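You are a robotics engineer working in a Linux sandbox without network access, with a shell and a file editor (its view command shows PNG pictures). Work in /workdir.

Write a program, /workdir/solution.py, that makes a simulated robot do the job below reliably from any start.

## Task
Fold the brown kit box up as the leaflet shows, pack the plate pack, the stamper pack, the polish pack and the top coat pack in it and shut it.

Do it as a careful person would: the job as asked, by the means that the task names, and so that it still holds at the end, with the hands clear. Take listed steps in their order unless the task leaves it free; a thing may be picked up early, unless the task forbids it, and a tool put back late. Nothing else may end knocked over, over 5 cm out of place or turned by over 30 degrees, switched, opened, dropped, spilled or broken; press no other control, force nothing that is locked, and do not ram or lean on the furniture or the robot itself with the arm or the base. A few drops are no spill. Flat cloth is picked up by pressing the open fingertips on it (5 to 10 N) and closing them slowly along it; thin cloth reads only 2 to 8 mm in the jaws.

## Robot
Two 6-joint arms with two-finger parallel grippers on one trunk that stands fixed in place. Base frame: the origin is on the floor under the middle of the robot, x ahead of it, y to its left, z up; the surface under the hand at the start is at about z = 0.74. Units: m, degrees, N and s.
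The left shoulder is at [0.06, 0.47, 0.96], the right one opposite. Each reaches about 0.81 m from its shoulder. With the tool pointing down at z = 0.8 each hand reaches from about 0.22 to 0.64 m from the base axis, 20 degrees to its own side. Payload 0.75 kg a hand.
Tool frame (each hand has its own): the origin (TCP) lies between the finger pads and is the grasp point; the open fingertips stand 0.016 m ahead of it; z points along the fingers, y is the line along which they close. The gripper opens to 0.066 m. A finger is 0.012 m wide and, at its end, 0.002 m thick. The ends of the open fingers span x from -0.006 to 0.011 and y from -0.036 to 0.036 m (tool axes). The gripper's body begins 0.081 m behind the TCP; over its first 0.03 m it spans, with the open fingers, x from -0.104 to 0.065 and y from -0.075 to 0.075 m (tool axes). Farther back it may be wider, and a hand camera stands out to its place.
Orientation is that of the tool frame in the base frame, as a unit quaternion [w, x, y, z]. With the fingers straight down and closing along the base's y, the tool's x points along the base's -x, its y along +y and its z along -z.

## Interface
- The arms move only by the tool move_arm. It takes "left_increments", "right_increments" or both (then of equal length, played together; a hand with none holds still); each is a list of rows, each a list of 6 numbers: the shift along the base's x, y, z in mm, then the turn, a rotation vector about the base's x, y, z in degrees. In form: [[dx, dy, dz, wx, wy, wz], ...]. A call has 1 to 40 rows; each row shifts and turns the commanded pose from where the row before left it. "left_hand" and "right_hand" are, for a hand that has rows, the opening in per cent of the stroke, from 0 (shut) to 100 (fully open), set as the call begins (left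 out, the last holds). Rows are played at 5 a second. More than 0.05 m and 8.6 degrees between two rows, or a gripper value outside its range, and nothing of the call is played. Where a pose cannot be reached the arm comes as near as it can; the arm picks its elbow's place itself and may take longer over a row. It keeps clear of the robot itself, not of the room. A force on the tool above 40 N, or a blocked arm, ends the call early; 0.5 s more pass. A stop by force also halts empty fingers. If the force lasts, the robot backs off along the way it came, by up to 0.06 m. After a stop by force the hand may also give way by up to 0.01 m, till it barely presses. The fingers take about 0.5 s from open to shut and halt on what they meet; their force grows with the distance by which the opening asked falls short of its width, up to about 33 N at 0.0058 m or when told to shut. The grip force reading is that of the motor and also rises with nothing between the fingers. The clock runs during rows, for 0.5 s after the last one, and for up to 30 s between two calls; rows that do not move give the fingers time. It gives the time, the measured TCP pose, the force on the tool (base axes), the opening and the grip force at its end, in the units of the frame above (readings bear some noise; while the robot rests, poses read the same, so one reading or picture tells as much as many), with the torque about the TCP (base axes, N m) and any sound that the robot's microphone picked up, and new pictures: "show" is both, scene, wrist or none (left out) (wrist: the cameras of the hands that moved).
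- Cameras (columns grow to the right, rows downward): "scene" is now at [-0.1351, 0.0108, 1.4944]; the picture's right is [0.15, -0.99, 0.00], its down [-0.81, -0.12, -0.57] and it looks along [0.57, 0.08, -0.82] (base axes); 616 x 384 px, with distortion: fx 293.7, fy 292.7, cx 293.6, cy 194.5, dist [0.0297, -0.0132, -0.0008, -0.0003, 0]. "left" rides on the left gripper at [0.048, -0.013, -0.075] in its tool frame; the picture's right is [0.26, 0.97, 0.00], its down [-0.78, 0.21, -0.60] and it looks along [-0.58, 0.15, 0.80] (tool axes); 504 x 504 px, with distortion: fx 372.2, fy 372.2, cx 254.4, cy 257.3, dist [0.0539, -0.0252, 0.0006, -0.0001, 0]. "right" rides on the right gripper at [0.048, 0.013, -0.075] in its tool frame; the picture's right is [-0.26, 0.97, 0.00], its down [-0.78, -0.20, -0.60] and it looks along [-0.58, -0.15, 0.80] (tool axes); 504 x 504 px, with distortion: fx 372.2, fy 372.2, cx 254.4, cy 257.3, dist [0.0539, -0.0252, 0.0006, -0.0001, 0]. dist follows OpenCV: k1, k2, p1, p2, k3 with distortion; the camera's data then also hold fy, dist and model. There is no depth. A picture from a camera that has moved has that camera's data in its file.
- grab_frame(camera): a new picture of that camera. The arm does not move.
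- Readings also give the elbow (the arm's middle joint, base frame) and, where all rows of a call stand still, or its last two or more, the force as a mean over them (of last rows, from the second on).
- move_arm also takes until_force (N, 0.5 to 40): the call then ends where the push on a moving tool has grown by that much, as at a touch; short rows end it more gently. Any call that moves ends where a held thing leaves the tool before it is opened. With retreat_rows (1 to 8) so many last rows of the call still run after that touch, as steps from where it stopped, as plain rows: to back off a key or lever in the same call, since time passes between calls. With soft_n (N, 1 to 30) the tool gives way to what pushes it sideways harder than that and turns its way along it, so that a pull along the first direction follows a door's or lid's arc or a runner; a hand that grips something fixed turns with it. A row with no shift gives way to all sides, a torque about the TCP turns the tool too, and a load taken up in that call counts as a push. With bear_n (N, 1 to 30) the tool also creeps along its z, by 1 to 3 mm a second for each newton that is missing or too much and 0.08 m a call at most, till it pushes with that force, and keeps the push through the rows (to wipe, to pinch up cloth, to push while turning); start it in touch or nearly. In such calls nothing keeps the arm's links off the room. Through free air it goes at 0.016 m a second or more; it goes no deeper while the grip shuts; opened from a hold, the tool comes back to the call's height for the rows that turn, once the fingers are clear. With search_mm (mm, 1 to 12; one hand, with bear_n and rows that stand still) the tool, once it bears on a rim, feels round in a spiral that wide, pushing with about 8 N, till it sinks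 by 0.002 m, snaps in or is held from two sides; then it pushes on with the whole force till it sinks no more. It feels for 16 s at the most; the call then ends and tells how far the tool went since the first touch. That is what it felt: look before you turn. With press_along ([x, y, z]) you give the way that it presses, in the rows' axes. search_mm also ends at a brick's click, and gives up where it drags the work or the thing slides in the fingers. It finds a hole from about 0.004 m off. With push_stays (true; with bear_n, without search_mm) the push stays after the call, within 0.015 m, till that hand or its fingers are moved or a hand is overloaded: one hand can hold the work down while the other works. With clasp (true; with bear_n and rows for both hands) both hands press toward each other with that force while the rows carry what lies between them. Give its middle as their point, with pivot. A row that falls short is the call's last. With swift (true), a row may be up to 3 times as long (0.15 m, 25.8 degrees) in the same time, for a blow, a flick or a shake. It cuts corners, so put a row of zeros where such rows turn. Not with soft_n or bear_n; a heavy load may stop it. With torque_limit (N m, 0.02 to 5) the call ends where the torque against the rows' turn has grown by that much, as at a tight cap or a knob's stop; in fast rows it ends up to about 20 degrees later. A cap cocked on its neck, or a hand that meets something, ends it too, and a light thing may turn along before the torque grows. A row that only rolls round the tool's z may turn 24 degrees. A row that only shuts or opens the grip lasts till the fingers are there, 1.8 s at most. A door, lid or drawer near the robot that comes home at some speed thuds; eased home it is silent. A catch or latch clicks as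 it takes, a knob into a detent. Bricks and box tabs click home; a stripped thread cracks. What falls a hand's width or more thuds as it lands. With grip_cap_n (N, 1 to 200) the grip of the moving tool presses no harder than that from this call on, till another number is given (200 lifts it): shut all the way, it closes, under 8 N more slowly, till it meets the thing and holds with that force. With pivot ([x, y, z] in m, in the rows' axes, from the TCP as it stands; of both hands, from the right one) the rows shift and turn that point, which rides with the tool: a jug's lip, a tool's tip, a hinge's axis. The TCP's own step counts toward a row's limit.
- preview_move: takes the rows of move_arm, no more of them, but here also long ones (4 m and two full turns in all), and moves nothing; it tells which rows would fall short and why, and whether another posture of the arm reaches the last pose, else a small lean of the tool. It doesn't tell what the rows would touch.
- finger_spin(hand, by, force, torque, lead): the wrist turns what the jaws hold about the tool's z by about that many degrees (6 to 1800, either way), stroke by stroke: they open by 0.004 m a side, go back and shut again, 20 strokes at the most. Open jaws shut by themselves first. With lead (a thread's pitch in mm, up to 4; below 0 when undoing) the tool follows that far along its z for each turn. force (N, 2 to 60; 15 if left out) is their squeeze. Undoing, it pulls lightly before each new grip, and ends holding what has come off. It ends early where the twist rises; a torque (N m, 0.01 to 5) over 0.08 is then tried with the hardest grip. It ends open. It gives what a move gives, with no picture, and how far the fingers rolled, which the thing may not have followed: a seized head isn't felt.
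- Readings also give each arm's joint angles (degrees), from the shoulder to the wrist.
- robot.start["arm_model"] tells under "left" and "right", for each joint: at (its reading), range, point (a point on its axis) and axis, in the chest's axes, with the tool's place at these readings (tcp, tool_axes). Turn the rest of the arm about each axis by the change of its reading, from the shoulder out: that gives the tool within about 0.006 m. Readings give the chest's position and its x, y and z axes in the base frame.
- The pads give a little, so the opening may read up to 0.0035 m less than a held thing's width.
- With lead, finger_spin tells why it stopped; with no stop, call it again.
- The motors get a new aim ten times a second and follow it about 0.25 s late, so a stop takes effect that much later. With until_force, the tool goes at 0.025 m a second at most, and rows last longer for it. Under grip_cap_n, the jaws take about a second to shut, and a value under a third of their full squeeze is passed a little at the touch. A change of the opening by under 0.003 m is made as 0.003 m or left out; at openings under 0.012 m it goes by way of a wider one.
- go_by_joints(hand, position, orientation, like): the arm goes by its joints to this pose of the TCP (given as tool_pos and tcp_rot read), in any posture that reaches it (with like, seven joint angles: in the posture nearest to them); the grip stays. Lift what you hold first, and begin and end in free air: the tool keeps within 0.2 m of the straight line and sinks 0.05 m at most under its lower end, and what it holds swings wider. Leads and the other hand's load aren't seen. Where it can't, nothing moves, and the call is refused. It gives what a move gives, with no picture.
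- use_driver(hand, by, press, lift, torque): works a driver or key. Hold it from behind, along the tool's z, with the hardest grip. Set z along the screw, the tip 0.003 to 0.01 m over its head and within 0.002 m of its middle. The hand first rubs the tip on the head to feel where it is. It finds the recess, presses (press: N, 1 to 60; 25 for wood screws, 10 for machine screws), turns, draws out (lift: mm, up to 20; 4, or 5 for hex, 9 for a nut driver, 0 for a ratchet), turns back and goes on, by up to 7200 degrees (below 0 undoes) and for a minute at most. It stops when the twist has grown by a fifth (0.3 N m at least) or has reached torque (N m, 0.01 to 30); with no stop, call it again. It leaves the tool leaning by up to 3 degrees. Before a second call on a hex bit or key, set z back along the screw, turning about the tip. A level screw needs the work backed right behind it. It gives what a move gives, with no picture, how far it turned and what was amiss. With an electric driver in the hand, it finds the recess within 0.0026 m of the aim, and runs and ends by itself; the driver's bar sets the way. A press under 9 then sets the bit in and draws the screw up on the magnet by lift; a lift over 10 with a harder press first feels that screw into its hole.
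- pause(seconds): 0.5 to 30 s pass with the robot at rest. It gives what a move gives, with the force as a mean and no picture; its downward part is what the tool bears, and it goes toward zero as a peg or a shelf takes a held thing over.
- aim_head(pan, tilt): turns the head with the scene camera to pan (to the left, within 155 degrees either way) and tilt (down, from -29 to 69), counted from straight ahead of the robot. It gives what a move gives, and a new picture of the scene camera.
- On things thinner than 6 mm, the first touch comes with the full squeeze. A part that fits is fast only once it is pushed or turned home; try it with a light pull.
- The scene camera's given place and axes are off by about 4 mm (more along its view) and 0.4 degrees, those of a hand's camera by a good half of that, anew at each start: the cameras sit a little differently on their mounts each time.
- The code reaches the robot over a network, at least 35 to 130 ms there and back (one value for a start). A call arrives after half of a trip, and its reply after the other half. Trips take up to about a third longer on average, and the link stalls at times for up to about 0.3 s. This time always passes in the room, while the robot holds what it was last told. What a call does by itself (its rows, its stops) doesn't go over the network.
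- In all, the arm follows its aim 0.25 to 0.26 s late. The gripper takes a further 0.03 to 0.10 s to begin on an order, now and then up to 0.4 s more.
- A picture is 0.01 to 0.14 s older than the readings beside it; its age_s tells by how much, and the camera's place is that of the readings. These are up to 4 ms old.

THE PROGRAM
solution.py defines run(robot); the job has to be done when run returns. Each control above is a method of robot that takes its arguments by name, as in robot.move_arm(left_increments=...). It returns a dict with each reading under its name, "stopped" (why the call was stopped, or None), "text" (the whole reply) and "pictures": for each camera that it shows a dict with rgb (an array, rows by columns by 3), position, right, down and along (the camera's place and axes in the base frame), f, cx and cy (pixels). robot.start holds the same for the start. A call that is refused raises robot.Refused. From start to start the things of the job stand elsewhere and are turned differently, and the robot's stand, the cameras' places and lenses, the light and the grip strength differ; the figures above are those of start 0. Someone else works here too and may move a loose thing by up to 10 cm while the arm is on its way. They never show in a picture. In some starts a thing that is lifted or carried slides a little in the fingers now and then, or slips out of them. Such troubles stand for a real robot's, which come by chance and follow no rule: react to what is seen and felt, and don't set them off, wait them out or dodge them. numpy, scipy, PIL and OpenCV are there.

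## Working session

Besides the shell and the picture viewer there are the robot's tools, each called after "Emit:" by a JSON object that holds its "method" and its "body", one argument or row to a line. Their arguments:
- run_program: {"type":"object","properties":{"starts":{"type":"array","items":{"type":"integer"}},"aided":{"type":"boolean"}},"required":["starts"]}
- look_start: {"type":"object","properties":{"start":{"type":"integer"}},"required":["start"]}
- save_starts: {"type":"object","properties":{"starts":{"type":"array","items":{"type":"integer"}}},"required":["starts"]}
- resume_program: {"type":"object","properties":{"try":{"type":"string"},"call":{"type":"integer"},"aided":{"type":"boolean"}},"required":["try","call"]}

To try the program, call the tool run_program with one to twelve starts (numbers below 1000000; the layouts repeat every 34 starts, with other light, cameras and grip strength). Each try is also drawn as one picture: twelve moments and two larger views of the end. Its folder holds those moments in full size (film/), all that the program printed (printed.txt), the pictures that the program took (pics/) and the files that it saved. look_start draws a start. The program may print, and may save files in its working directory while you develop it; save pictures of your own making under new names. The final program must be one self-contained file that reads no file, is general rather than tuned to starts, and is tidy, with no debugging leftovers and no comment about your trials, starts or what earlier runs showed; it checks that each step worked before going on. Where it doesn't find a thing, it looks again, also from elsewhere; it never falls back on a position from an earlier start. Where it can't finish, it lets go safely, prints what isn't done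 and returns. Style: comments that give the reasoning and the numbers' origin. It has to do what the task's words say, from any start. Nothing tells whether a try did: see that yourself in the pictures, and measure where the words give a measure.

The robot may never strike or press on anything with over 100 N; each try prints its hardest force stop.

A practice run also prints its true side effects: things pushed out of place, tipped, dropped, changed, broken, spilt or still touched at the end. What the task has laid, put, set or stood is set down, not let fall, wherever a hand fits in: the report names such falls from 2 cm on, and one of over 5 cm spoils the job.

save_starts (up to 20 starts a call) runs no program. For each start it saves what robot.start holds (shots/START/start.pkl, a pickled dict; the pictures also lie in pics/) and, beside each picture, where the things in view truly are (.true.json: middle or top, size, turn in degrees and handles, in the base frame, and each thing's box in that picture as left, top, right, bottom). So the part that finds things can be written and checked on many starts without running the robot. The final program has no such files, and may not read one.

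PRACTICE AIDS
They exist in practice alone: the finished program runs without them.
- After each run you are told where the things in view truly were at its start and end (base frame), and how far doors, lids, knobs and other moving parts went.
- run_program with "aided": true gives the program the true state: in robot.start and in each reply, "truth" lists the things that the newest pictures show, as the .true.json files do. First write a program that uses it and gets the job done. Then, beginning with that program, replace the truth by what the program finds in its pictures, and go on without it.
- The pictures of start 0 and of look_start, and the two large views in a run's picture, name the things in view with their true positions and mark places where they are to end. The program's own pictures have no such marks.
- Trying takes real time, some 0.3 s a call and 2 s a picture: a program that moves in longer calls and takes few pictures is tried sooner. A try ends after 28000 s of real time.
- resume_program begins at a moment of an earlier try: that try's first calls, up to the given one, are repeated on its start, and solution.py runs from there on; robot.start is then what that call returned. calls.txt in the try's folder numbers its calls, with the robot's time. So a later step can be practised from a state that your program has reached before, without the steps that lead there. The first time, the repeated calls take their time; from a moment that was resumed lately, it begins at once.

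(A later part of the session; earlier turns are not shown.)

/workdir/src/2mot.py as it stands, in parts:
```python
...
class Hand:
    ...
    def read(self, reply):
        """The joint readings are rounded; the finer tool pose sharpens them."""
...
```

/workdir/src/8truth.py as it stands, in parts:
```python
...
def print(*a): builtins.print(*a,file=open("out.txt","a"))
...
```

```bash
cd /workdir && awk '$1>=432 && $1<=453' runs/068_start3/trace.txt | sed 's/ r \[.*//' | cut -c1-150; sed -n '/SAVE front_ears/,/453 stuck/p' runs/068_start3/out.txt | grep -o '^[0-9]* [a-zA-Z]*\||.*' | tr '\n' ' '; echo; awk '$1>=244 && $1<=262' runs/068_start8/trace.txt | sed 's/ gap[0-9.]* [0-9.]*//g; s/ f\[[^]]*\]//g' | cut -c1-220
```

```text
432 597.2 l [416.4 242.5 792.6] g[-1.2  0.7 -2. ] p[0. 0. 0.] f[ 0.9 -0.5  0.1] F[6.3, -3.3, -3.0] gap65.9 0.1
433 601.2 l [360.  229.3 756.7] g[-6.3  0.4 -1.1] p[0. 0. 0.] f[-0.2 -0.4  0.4] F[-5.1, 1.4, 6.0] gap65.9 0.1
434 604.0 l [360.3 196.4 783.5] g[-5.6  1.  -2.2] p[ 0. -1.  0.] f[ 0.2  0.  -0. ] F[-1.5, 3.6, -6.2] gap65.9 0.0
436 605.4 l [362.1 177.  807.6] g[-5.9  0.1 -1.6] p[ 0.  -0.8  0. ] f[-0.1 -0.2  0.5] F[-5.1, 4.9, 3.6] gap58.0 0.0
437 606.4 l [362.  175.6 808.1] g[-5.8  1.5 -2.1] p[ 0.  -1.6  0. ] f[-0.4 -0.4  0.7] F[-2.5, 4.2, 2.8] gap58.0 0.1
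438 607.3 l [361.9 175.5 807.8] g[-5.8  1.6 -1.8] p[ 0.  -0.9  0. ] f[-0.4 -0.2  0.5] F[-3.8, 3.5, 5.4] gap58.0 0.4
439 608.3 l [360.2 175.7 807.1] g[-4.   1.5 -1.1] p[ 0.  -0.4  0. ] f[ 0.1 -0.2  0.5] F[-4.3, 2.7, 1.2] gap58.0 0.5
440 609.2 l [359.6 176.  806.8] g[-3.4  1.2 -0.8] p[-0.  0. -0.] f[ 0.3 -0.2  0.4] F[-5.7, 1.3, 1.8] gap58.0 0.3
441 610.4 l [362.1 174.3 805.5] g[-5.9 -1.2 -2.8] p[-0.   0.5 -0. ] f[ 0.5  0.4 -0.6] F[-1.3, 2.9, -6.5] gap58.0 0.1
442 611.4 l [362.3 174.1 805.6] g[-6.1 -1.1 -2.9] p[-0.   0.2 -0. ] f[ 0.6  0.3 -0.4] F[-2.1, 2.6, -5.0] gap58.0 0.4
443 612.5 l [362.5 172.3 801.8] g[-6.2 -0.6 -3. ] p[-0.   0.4 -0. ] f[ 0.2  0.3 -0.3] F[-0.9, 2.5, -6.3] gap52.2 0.2
444 613.7 l [362.4 171.4 797.8] g[-6.  -0.2 -2.9] p[-0.   0.7 -0. ] f[ 0.7  0.8 -0.7] F[-0.5, 2.0, -5.3] gap47.2 0.4
445 615.3 l [362.1 171.  795.9] g[-5.8  0.  -5.1] p[-0.   0.7 -0. ] f[ 0.4  0.4 -0.2] F[-0.5, 2.1, -4.9] gap43.2 0.3
446 616.5 l [361.8 171.  791.7] g[-5.5  0.8 -5.2] p[-0.   0.8 -0. ] f[-0.8  0.7 -0.3] F[-5.1, 4.8, 5.1] gap38.5 0.6
447 617.5 l [361.8 171.  791.5] g[-5.5  0.9 -5. ] p[-0.  1. -0.] f[-0.8  0.8 -0.3] F[-5.1, 5.1, 4.9] gap38.5 0.9
448 618.4 l [361.8 171.  791.4] g[-5.5  0.9 -4.9] p[-0.   1.3 -0. ] f[-0.6  1.  -0.4] F[-5.2, 4.3, 4.8] gap38.5 0.5
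449 619.6 l [361.9 170.9 785.4] g[-5.6 -0.3 -3.8] p[-0.   1.6 -0. ] f[-0.4  0.6 -0.1] F[-6.0, 6.7, 4.4] gap38.5 1.2
450 620.5 l [362.  171.3 783. ] g[-5.7  0.9 -6.4] p[-0.   1.6 -0. ] f[ 0.5  0.1 -0. ] F[-6.4, 6.5, 8.0] gap35.6 0.2
451 621.5 l [362.2 171.5 780.4] g[-6.   3.2 -9.5] p[-0.   1.9 -0. ] f[ 0.9  0.4 -0. ] F[-6.1, 5.8, 10.0] gap32.8 5.5
452 622.5 l [362.3 173.9 778. ] g[ -6.1   4.  -12.3] p[-0.  2. -0.] f[ 1.7 -0.7  0. ] F[-7.1, 5.5, 15.8] gap24.8 4.4
385  410 pried | 420 97 2 / 408 94 1 418 pinched   422 held | 420 97 2 / 409 93 1 426 lifted | 420 97 2 / 408 94 1 430 dropped 432  435 measured | 420 96 1 / 408 94 1 453 stuck 
244 312.6 l [484.1 167.8 744.6] g[ 2.3 -4.2 -2.5] p[ -2.    0.2 -23. ] F[4.4, -3.8, 21.4] r [300.2  85.6 746.5] g[-4.7  3.6  1.3] p[-0.5  0.  -0. ] F[6.7, 14.9, -5.5]
245 313.6 l [484.1 167.8 744.6] g[ 2.3 -4.2 -2.5] p[ -2.    0.2 -23. ] F[4.6, -3.9, 21.7] r [291.5  87.1 744.9] g[0.9 2.4 1.1] p[0. 0. 0.] F[6.0, 13.9, -6.1]
246 314.8 l [484.1 167.9 744.6] g[ 2.2 -4.3 -2.5] p[ -2.    0.2 -23. ] F[4.7, -4.8, 21.5] r [294.1  87.6 742.1] g[-1.7  1.9 -3. ] p[0. 0. 0.] F[-5.1, -14.2, 9.8]
247 315.8 l [484.1 167.9 744.6] g[ 2.2 -4.3 -2.5] p[ -2.    0.2 -23. ] F[4.9, -3.3, 19.3] r [298.6  90.5 742. ] g[-1.2 -1.4 -2.3] p[ 2.3 -0.2  0. ] F[-10.7, -13.5, 7.2]
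248 316.6 l [484.1 167.9 744.5] g[ 2.3 -4.3 -2.4] p[ -2.    0.2 -23. ] F[5.0, -3.5, 20.0] r [298.8  90.6 741.9] g[-1.4 -1.5 -2.3] p[ 2.3 -0.2  0. ] F[-10.3, -12.1, 7.1]
249 317.6 l [484.1 167.9 744.6] g[ 2.2 -4.3 -2.5] p[ -2.    0.2 -23. ] F[6.4, -4.4, 21.1] r [299.   90.3 742. ] g[-1.6 -1.2 -1.1] p[ 2.3 -0.2  0. ] F[-2.1, 6.5, -5.8]
250 318.3 l [484.2 168.1 744.6] g[ 2.2 -4.5 -2.5] p[ -2.    0.2 -23. ] F[4.2, -3.4, 21.5] r [299.4  89.8 742. ] g[-2.1 -0.7  0.1] p[ 2.3 -0.2  0. ] F[-1.3, 10.1, -6.2]
251 319.1 l [484.3 168.4 744.7] g[ 2.1 -4.8 -2.6] p[ -2.    0.2 -23. ] F[5.9, -2.4, 20.7] r [299.9  88.9 742. ] g[-2.5  0.1  1.4] p[ 2.3 -0.2  0. ] F[-2.9, 6.7, -6.8]
252 319.9 l [484.4 168.5 744.7] g[ 2.  -4.9 -2.6] p[ -2.    0.2 -23. ] F[4.6, -3.6, 22.5] r [300.5  88.7 743. ] g[-3.2  0.4  1.6] p[ 2.3 -0.2  0. ] F[0.0, 12.9, -7.0]
253 323.1 l [484.6 169.8 744.7] g[ 1.8 -6.1 -2.6] p[ -2.    0.2 -23. ] F[4.4, -3.9, 22.6] r [331.1  81.  781.8] g[-17.8   6.6   0.3] p[ 2.3 -0.2  0. ] F[-0.8, 0.7, -6.9]
254 325.5 l [484.6 169.9 744.7] g[ 1.8 -6.2 -2.6] p[ -2.    0.2 -23. ] F[4.2, -2.5, 22.2] r [365.2  93.1 760.6] g[ 14.5 -11.2  -3.6] p[0. 0. 0.] F[-8.1, -10.2, 7.6]
255 335.1 l [484.5 169.9 744.7] g[ 1.9 -6.3 -2.6] p[ -2.    0.2 -23. ] F[5.4, -3.0, 21.8] r [366.8  93.5 760.2] g[ 12.8 -11.6  -3.2] p[0. 0. 0.] F[-3.9, -2.2, 3.1]
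256 337.1 l [484.5 170.1 744.7] g[ 1.9 -6.4 -2.6] p[ -2.    0.2 -23. ] F[4.5, -2.6, 21.7] r [323.4  88.8 773.2] g[ 0.8 -2.1  0.4] p[0. 0. 0.] F[5.2, 12.8, -7.0]
257 337.9 l [484.9 169.9 744.7] g[ 1.4 -6.3 -2.6] p[  0.   0. -23.] F[4.5, -2.8, 25.4] r [323.3  88.6 773.2] g[ 1.  -1.9  0.4] p[0. 0. 0.] F[5.3, 13.0, -5.8]
258 338.9 l [484.9 169.9 744.7] g[ 1.4 -6.3 -2.6] p[  0.   0. -23.] F[2.9, -2.7, 25.6] r [322.2  86.9 784. ] g[ 2.  -0.2  1.6] p[0. 0. 0.] F[-1.4, -1.7, -5.7]
259 340.2 l [484.9 170.  744.6] g[ 1.4 -6.3 -2.6] p[  0.   0. -23.] F[2.3, -2.9, 26.0] r [322.8  89.4 869.9] g[ 1.4 -2.7  0.1] p[0. 0. 0.] F[0.4, -1.7, -5.7]
262 341.9 l [485.6 164.7 750.7] g[ 0.9 -1.3  3.4] p[0. 0. 0.] F[5.9, -2.8, -6.7] r [322.8  89.2 871.3] g[ 0.5 -2.7 -1.1] p[0. 0. 0.] F[0.5, -0.7, -5.6]
```

```bash
cd /workdir && python3 - <<'E'
import glob,re
for d in sorted(glob.glob('runs/06[78]_*')):
    T=[l for l in open(d+'/trace.txt')]
    O=open(d+'/out.txt').read()
    for name in ('far side','near side','near wing','far wing','flap'):
        m=re.findall(r'(\d+) measured '+name+r' (.*?)(?:\||\n)',O)
        if not m: continue
        c=int(m[-1][0]); rows=[l for l in T if c-9<int(l.split()[0])<c]
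        k=max(range(1,len(rows)),key=lambda i:float(rows[i].split()[1])-float(rows[i-1].split()[1]))
        l=rows[k]; parts=re.findall(r'([lr]) \[(.*?)\] g\[(.*?)\] p\[(.*?)\]',l)
        p=[q for q in parts if abs(float(q[3].split()[2]))<5][0]
        if 'side' in name: print(d[5:],name,p[0],'z',p[1].split()[2],'lag',p[2],m[-1][1][:28])
E
```

```text
067_start0 far side r z 762.2 lag -7.   2.4 -5.2 fs=88/86 ffe=0/-6 fbe=0/-6 
067_start0 near side l z 761.2 lag  7.8  9.1 -4.1 fs=82 ns=104/85 
067_start11 far side l z 760.8 lag -6.5 -2.2 -3.8 fs=89/85 ns=0/-2 
067_start11 near side r z 761.5 lag  7.4 -7.8 -4.5 fs=82/80 ns=86 
067_start14 far side l z 761.6 lag -7.8 -3.2 -4.5 fs=88/85 ns=0/-4 
067_start14 near side r z 761.3 lag 10.  -9.7 -4.3 fs=82/84 ns=109/83 
067_start2 far side l z 761.7 lag -6.4 -3.4 -4.6 fs=85/86 ffe=0/-6 fbe=0/-6 n
067_start2 near side r z 762. lag   9.  -10.2  -5.  ns=94/85 
067_start20 far side r z 761.7 lag -8.7  1.5 -4.6 fs=90/84 
067_start20 near side l z 761.2 lag  8.8  9.  -4.2 fs=82/79 ns=86/85 
067_start24 far side l z 762.2 lag -8.2 -3.3 -5.1 fs=89/86 ffe=0/-4 fbe=0/-4 
067_start24 near side r z 762.4 lag  9.  -9.  -5.3 ns=115/84 
067_start31 far side l z 761.9 lag -6.3 -2.8 -4.9 fs=84/86 ffe=0/-5 fbe=0/-5 
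067_start31 near side r z 761.8 lag  9.3 -9.1 -4.8 ns=95/84 
067_start7 far side l z 761.6 lag -7.1 -2.2 -4.6 fs=89/85 
067_start7 near side r z 761.9 lag 10.9 -9.4 -4.9 fs=82/80 ns=84 
068_start24 far side l z 762.2 lag -7.3 -4.7 -5.1 fs=85/87 ffe=0/-7 fbe=0/-7 
068_start24 near side r z 759.8 lag  12.  -10.8  -2.8 ns=81/82 
068_start25 far side r z 760. lag -8.9  2.1 -3.  fs=89/84 
068_start25 near side l z 760.9 lag 11.  10.3 -3.9 ns=111/82 
068_start3 far side l z 760.8 lag -7.8 -3.1 -3.8 fs=89/85 ns=0/-2 
068_start3 near side r z 761.3 lag  8.2 -8.2 -4.3 ns=100/83 
068_start8 far side l z 762.1 lag -5.6 -3.3 -5.1 fs=89/86 
068_start8 near side r z 760.2 lag  12.8 -11.6  -3.2 fs=82 ns=77/75 
```

```bash
cd /workdir && awk '$1>=438 && $1<=472' runs/067_start11/trace.txt | sed 's/ gap[0-9.]* [0-9.]*//g; s/ f\[[^]]*\]//g; s/  */ /g' | cut -c1-200; ls runs/067_start11/pics/*scene.png | sed 's/.*pics.//; s/_scene.png//' | sort -n | awk '$1>470 && $1<560' | tr '\n' ' '
```

```text
438 615.3 l [443.2 187.1 872. ] g[-1.9 0.6 -2. ] p[0. 0. 0.] F[-0.2, 0.2, -6.9] r [435. 16.7 745.6] g[-2.4 5.1 -2. ] p[ 0. 0. -24.9] F[-3.0, 2.1, 32.7]
439 616.5 l [443.5 187.1 872.7] g[-2.2 0.6 -2.7] p[0. 0. 0.] F[1.1, -0.6, -5.2] r [436.5 16.9 744.2] g[-3.9 4.9 -0.6] p[-0. -0. -8.] F[-6.5, -7.1, 15.7]
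440 619.0 l [443.7 186.7 873.4] g[-2.4 1. -3.4] p[0. 0. 0.] F[1.1, -0.9, -4.3] r [402.6 -60.5 744.8] g[-5. 6.7 -1.2] p[-1.1 -2.3 -8. ] F[8.5, 9.4, 3.5]
441 619.8 l [443.8 186.6 873.5] g[-2.5 1.1 -3.5] p[0. 0. 0.] F[1.0, -0.7, -4.0] r [402.9 -60.8 744.7] g[-5.3 6.9 -1.1] p[-0. -0. -8.] F[4.7, 2.6, 5.2]
443 621.4 l [444. 186.5 873.9] g[-2.7 1.1 -3.9] p[0. 0. 0.] F[1.7, -0.7, -4.4] r [402.9 -61. 744.6] g[-5.3 7. -1.1] p[-0. -0. -8.] F[4.1, 2.3, 4.9]
444 624.0 l [444.2 186.1 874.6] g[-2.9 1.6 -4.6] p[0. 0. 0.] F[1.7, -1.1, -4.1] r [385.1 -51.7 744.7] g[-5.2 2.2 -1.1] p[-2.4 0.6 -8. ] F[-2.4, -5.1, 10.5]
445 624.8 l [444.2 185.9 874.8] g[-2.9 1.7 -4.8] p[0. 0. 0.] F[2.4, -1.0, -3.2] r [384.9 -51.3 744.7] g[-5. 1.8 -1.1] p[-0. -0. -8.] F[-7.1, -3.6, 13.3]
447 626.4 l [444.4 185.7 875.1] g[-3.1 1.8 -5.1] p[0. 0. 0.] F[2.3, -1.8, -4.1] r [385. -51.4 744.6] g[-5. 1.8 -1. ] p[-0. -0. -8.] F[-5.8, -3.7, 12.7]
448 629.0 l [444.5 185.4 875.7] g[-3.2 2. -5.7] p[0. 0. 0.] F[2.0, -1.2, -3.4] r [381. -55. 744.5] g[-10.9 6.3 -0.9] p[-2.5 0.2 -8. ] F[-3.5, -8.3, 13.2]
449 629.8 l [444.6 185.5 876. ] g[-3.3 2. -6. ] p[0. 0. 0.] F[1.2, -1.0, -3.4] r [381.2 -54.8 744.4] g[-11.1 6.1 -0.8] p[-0. -0. -8.] F[-0.7, -1.9, 14.1]
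451 631.5 l [444.8 185.3 876.3] g[-3.4 2.1 -6.3] p[0. 0. 0.] F[2.0, -1.6, -3.6] r [381.3 -54.9 744.4] g[-11.1 6.1 -0.8] p[-0. -0. -8.] F[-1.0, -1.4, 14.0]
452 632.6 l [445.1 185.5 876.2] g[-3.7 1.9 -6.2] p[0. 0. 0.] F[2.2, -1.7, -2.7] r [372.7 -49.4 757. ] g[-2.5 0.6 -1.4] p[0. 0. 0.] F[9.9, 6.7, -5.9]
453 634.2 l [445.2 185.4 876.4] g[-3.8 2.1 -6.4] p[0. 0. 0.] F[2.6, -1.6, -2.8] r [373. -47.8 871.8] g[-2.8 -1. -1.8] p[0. 0. 0.] F[0.8, 0.8, -6.8]
454 638.1 l [445. 185.2 877.1] g[-3.6 2.3 -7.1] p[0. 0. 0.] F[2.5, -2.0, -3.0] r [ 269.5 -522.3 993.3] g[ 0.5 2.3 -3.3] p[0. 0. 0.] F[6.3, -0.7, 2.4]
455 641.1 l [466.2 84.1 869.8] g[0.8 0.7 0.2] p[0. 0. 0.] F[-12.7, 8.4, -1.1] r [ 269. -522.5 993.3] g[ 1. 2.5 -3.3] p[0. 0. 0.] F[3.8, -0.7, 0.9]
456 642.5 l [464.9 85.4 807.8] g[ 2.1 -0.6 0.8] p[0. 0. 0.] F[1.6, -1.5, 3.6] r [ 268.9 -522.5 993.2] g[ 1.1 2.5 -3.2] p[0. 0. 0.] F[3.4, -1.4, 1.1]
457 644.1 l [467. 84.8 807.9] g[0. 0. 0.7] p[0. 0. 0.] F[0.8, -1.3, 3.4] r [ 268.9 -522.4 993.2] g[ 1.1 2.4 -3.2] p[0. 0. 0.] F[3.9, -2.2, 0.7]
459 645.9 l [466.8 85.3 794. ] g[ 0.2 -0.5 -1.2] p[0. 0. 0.] F[1.5, -1.4, 5.5] r [ 268.8 -522.3 993.1] g[ 1.2 2.3 -3.1] p[0. 0. 0.] F[3.6, -1.4, 0.7]
460 646.9 l [467.3 85. 793.9] g[-0.2 -0.2 -3.6] p[0. 0. 0.] F[-1.9, 0.0, 7.9] r [ 268.7 -522.3 993.1] g[ 1.3 2.3 -3.1] p[0. 0. 0.] F[3.2, -1.4, 1.0]
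461 648.1 l [472.1 96. 792.2] g[ -5.2 -11.3 -0. ] p[ -0. -0. -12.] F[-4.5, 2.6, 21.3] r [ 268.8 -522.3 993.1] g[ 1.3 2.3 -3.1] p[0. 0. 0.] F[3.0, -1.4, -0.2]
462 649.2 l [473.4 97.7 791.7] g[ -6.6 -13.1 0.5] p[ -0. -0. -13.] F[-1.0, 0.5, 21.4] r [ 268.7 -522.4 993. ] g[ 1.4 2.4 -3. ] p[0. 0. 0.] F[1.2, -0.3, 0.9]
463 650.0 l [472.6 96.1 792.3] g[ -5.8 -11.4 -0.1] p[ -0.5 -1.1 -13. ] F[3.5, 0.6, 22.0] r [ 268.7 -522.4 993. ] g[ 1.4 2.4 -3. ] p[0. 0. 0.] F[2.8, -1.2, 1.1]
464 653.0 l [472.1 94.8 792.4] g[ -5.3 -10.1 -0.2] p[ -0.5 -1.1 -13. ] F[3.6, 0.6, 21.1] r [ 357.1 -174.2 873.5] g[ 1.8 -0.4 1.5] p[0. 0. 0.] F[-6.8, -7.0, 0.4]
465 654.0 l [472.1 94.7 792.4] g[ -5.2 -10.1 -0.2] p[ -0.5 -1.1 -13. ] F[3.4, 0.4, 21.4] r [ 358.7 -172.7 875. ] g[ 0.3 -2. 0. ] p[0. 0. 0.] F[-7.0, -7.1, -0.3]
467 656.0 l [471.9 94.4 792.4] g[ -5.1 -10. -0.2] p[ -0.5 -1.1 -13. ] F[3.7, 0.2, 20.8] r [ 464.1 -158.2 824.2] g[-0.7 -0. 0.8] p[0. 0. 0.] F[-8.7, -5.4, 2.1]
468 657.1 l [471.5 92.8 792.8] g[-4.7 -8.4 -0.6] p[ -0.5 -1.1 -13. ] F[2.6, -0.5, 20.1] r [ 463.2 -158.3 772.2] g[ 0.2 0.1 -0.2] p[0. 0. 0.] F[1.2, 1.5, 3.6]
469 658.3 l [471.2 92.4 792.8] g[-4.4 -8. -0.6] p[ -0.5 -1.1 -13. ] F[2.9, -0.5, 21.3] r [ 462.3 -159.5 770.2] g[1.2 1.3 1.8] p[0. 0. 0.] F[-2.3, -1.8, 2.3]
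470 666.0 l [470.1 91.2 792.8] g[-3.2 -6.8 -0.6] p[ -0.5 -1.1 -13. ] F[1.0, -1.1, 19.7] r [466.7 -60. 767. ] g[16.6 -9.8 5. ] p[0. 0. 0.] F[-15.9, -11.1, 1.2]
471 675.5 l [470.4 91.5 792.9] g[-3.6 -7. -0.6] p[ -0.5 -1.1 -13. ] F[1.8, -0.3, 20.5] r [468.4 -59.3 767. ] g[ 14.8 -10.5 5. ] p[0. 0. 0.] F[-11.9, -6.9, 0.6]
472 677.5 l [470.1 91.8 792.8] g[-3.3 -7.3 -0.6] p[ -0.5 -1.1 -13. ] F[-3.4, 2.1, 0.6] r [457.8 -61.3 772.9] g[-17.1 -32.4 -0.9] p[0. 0. 0.] F[-4.7, -4.2, 0.4]
474 478 486 510 521 526 531 535 539 547 
```

```bash
cd /workdir && awk '$1>=640 && $1<=835' runs/067_start20/pry.txt; echo; awk '$1>=560 && $1<=675' runs/067_start7/pry.txt; echo; awk '$1>=650 && $1<=671' runs/067_start20/trace.txt | sed 's/ gap[0-9.]* [0-9.]*//g; s/ F\[[^]]*\]//g; s/  */ /g' | cut -c1-170
```

```text
663 pry -4.9,-0.7 0.3,0.3 0.3,0.4 0.3,0.5 0.2,0.7 0.3,0.7 0.3,0.9 0.7,1.1 0.6,1.4
669 pry -2.9,-0.5 0.6,0.3 0.8,0.6
670 pry 25.0,32.0
690 pry 0.2,1.2
694 pry -6.9,-0.4 0.0,1.0
703 pry 0.4,-0.2 0.5,-0.1 0.6,0.2 0.4,0.4 0.5,0.5 0.4,1.5 0.4,1.6
708 pry -5.0,-0.1 0.5,1.1
709 pry 23.7,31.8
741 pry -1.3,-0.2 0.1,-0.1 0.1,-0.1 0.1,-0.0 0.1,0.1 0.5,0.2 0.4,0.3 0.5,0.5 0.9,1.7 1.2,3.3
751 pry -5.1,0.1 -3.9,0.2 -1.8,-0.1 0.5,0.1 0.7,0.1 0.7,0.4 0.6,1.6
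752 pry 30.7,39.3
784 pry -3.1,-0.3 -0.1,-0.1 0.2,0.0 0.3,0.5 0.2,0.8 0.1,0.9 0.3,1.0 0.2,1.4 0.3,1.4 0.2,1.3 0.3,1.6
791 pry -6.1,-0.2 0.0,1.6
792 pry 21.8,34.1
820 pry -4.2,-0.4 0.9,-0.1 1.1,-0.1 0.9,-0.0 1.5,-0.0 1.5,0.1 1.4,0.8 1.5,1.3 2.0,3.2
829 pry -4.8,-0.1 -3.1,-0.0 -1.9,0.1 -1.5,-0.0 2.4,0.5 2.4,0.7
830 pry 24.8,32.4

586 pry -5.3,0.2 -2.7,0.4 -1.0,0.1 -0.0,0.2 0.9,0.4 1.5,0.4 1.6,0.5 1.7,0.5 1.7,0.7 1.6,0.8 1.7,1.9 1.7,2.8
592 pry -2.8,0.3 1.7,1.0 1.8,1.5
593 pry 22.8,34.3
624 pry -1.9,-0.0 -0.9,-0.0 -0.3,-0.1 1.5,0.1 1.6,0.1 1.7,0.2 1.9,0.1 1.9,0.3 2.3,1.0 3.2,2.2 3.3,2.9
631 pry -1.0,0.0 3.2,0.2 3.4,0.2 3.3,0.9
632 pry 26.6,36.1
661 pry -2.8,0.0 -1.8,-0.1 -0.1,-0.0 1.0,0.0 1.3,0.1 1.4,0.1 1.4,0.2 1.4,0.4 1.6,1.3 1.7,2.5
669 pry 0.9,-0.1 1.8,0.1 1.9,0.1 1.9,0.2 2.0,1.2
670 pry 24.2,34.9

651 980.7 l [384.8 302.2 790.7] g[ 0.1 -0.9 -0.8] p[0. 0. 0.] f[ 0.1 -0.1 -0. ] r [362.4 90.1 743.4] g[ 0.6 0.6 -1.8] p[ 0.1 2. -26. ] f[-0.3 -2.2 -0.9]
652 983.1 l [382.3 300. 744.4] g[-1.9 -1.7 1.6] p[0. 0. 0.] f[0.4 0.8 0. ] r [362.5 90.1 743.5] g[ 0.5 0.6 -1.8] p[ 0.1 2. -26. ] f[-0.3 -2.2 -0.9]
653 984.4 l [379.8 298.3 738.4] g[ 0.6 0. -1.4] p[0. 0. 0.] f[ 0.3 -0.9 -0.1] r [362.5 90.1 743.5] g[ 0.5 0.6 -1.8] p[ 0.1 2. -26. ] f[-0.3 -2.2 -0.9]
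654 985.4 l [379.8 298.3 738.3] g[ 0.6 0. -3.8] p[0. 0. 0.] f[ 1.2 -1.7 -0.1] r [362.5 90.2 743.4] g[ 0.5 0.5 -1.8] p[ 0.1 2. -26. ] f[-0.2 -2.2 -0.8]
655 986.4 l [379.2 298.1 739.3] g[ 1. -4.4 -2.5] p[-0.1 -2.3 0. ] f[ 1.9 -4. -0.3] r [362.8 89.9 743.4] g[ 0.3 0.8 -1.7] p[ 0.1 2. -26. ] f[-0.1 -2. -0.8]
656 987.2 l [381.3 292.8 740.3] g[-1.1 0.9 -2.3] p[-0.1 -2.3 0. ] f[-0.3 -0.8 -0. ] r [362.6 89.6 743.4] g[ 0.5 1. -1.7] p[ 0.1 2. -26. ] f[ 0.2 -1.8 -0.7]
657 988.1 l [381.6 292.9 740.4] g[-1.4 0.8 -2.4] p[-0.1 -2.3 0. ] f[ 0.1 -1.8 -0.1] r [362.6 89.6 743.4] g[ 0.5 1. -1.7] p[ 0.1 2. -26. ] f[ 0.2 -1.8 -0.7]
658 988.9 l [381.9 292.8 740.5] g[-1.7 0.8 -1.6] p[-0.1 -2.3 0. ] f[-0.5 -1.8 -0.1] r [362.6 89.6 743.4] g[ 0.5 1. -1.7] p[ 0.1 2. -26. ] f[ 0.2 -1.8 -0.7]
659 989.7 l [381.7 292.9 740.7] g[-1.5 0.8 -1. ] p[-0.1 -2.3 0. ] f[-0.1 -2.2 -0.1] r [362.6 89.6 743.4] g[ 0.5 1.1 -1.7] p[ 0.1 2. -26. ] f[ 0.2 -1.8 -0.7]
660 990.8 l [381.6 292.8 740.7] g[-1.4 0.8 -0.3] p[-0.1 -2.3 0. ] f[-0.1 -1.7 -0.1] r [362.6 89.6 743.4] g[ 0.5 1.1 -1.7] p[ 0.1 2. -26. ] f[ 0.2 -1.8 -0.7]
661 991.6 l [381.4 292.8 740.9] g[-1.2 0.8 0.3] p[-0.1 -2.3 0. ] f[-0. -2.2 -0.1] r [362.6 89.6 743.4] g[ 0.5 1.1 -1.7] p[ 0.1 2. -26. ] f[ 0.2 -1.8 -0.7]
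662 992.4 l [381.3 292.5 741.1] g[-1.1 1.2 1. ] p[-0.1 -2.3 0. ] f[-0.3 -2. -0.1] r [362.6 89.4 743.4] g[ 0.5 1.2 -1.7] p[ 0.1 2. -26. ] f[ 0.3 -1.6 -0.6]
663 993.2 l [381.2 292.6 741.4] g[-1. 1.1 1.5] p[-0.1 -2.3 0. ] f[-0.1 -2.2 -0.1] r [362.6 89.4 743.4] g[ 0.5 1.2 -1.7] p[ 0.1 2. -26. ] f[ 0.3 -1.6 -0.6]
664 994.7 l [383.7 290.3 748.3] g[-3.5 3.4 -4. ] p[ 0. 0.5 -0. ] f[-0.4 0.3 0. ] r [362.7 89.3 743.4] g[ 0.4 1.3 -1.7] p[ 0.1 2. -26. ] f[ 0.3 -1.6 -0.6]
665 995.7 l [380. 296.7 747.2] g[ 0.3 1.1 -1.2] p[0. 0. 0.] f[ 0.3 -1.4 0. ] r [362.7 89.3 743.4] g[ 0.4 1.3 -1.7] p[ 0.1 2. -26. ] f[ 0.3 -1.6 -0.6]
666 996.9 l [379.8 296.3 739.5] g[ 0.5 1.5 -2.5] p[0. 0. 0.] f[ 0.2 -0.3 0. ] r [362.7 89.3 743.4] g[ 0.4 1.3 -1.7] p[ 0.1 2. -26. ] f[ 0.3 -1.6 -0.6]
667 997.9 l [379.7 296.1 739.5] g[ 0.4 -3.2 -2.3] p[-0.1 -2.3 0. ] f[ 1.8 -2.1 0.1] r [362.8 89.3 743.3] g[ 0.3 1.3 -1.7] p[ 0.1 2. -26. ] f[ 0.3 -1.7 -0.6]
668 998.8 l [381.2 292.7 740.3] g[-1. 0.2 -1.8] p[-0.1 -2.3 0. ] f[-0.3 -1.2 0.1] r [362.8 89. 743.3] g[ 0.3 1.6 -1.7] p[ 0.1 2. -26. ] f[ 0.5 -1.5 -0.5]
669 999.6 l [381.5 292.4 740.6] g[-1.3 0.5 -2.1] p[-0.1 -2.3 0. ] f[ 0.4 -1.3 0.1] r [362.8 89. 743.3] g[ 0.3 1.6 -1.7] p[ 0.1 2. -26. ] f[ 0.5 -1.5 -0.5]
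670 1002.4 l [379.5 268.2 772. ] g[ 0.3 11.1 -1.6] p[-0.1 -2.3 0. ] f[-2. 0.5 -0.1] r [362.9 89. 743.3] g[ 0.1 1.6 -1.6] p[ 0.1 2. -26. ] f[ 0.5 -1.4 -0.5]
```

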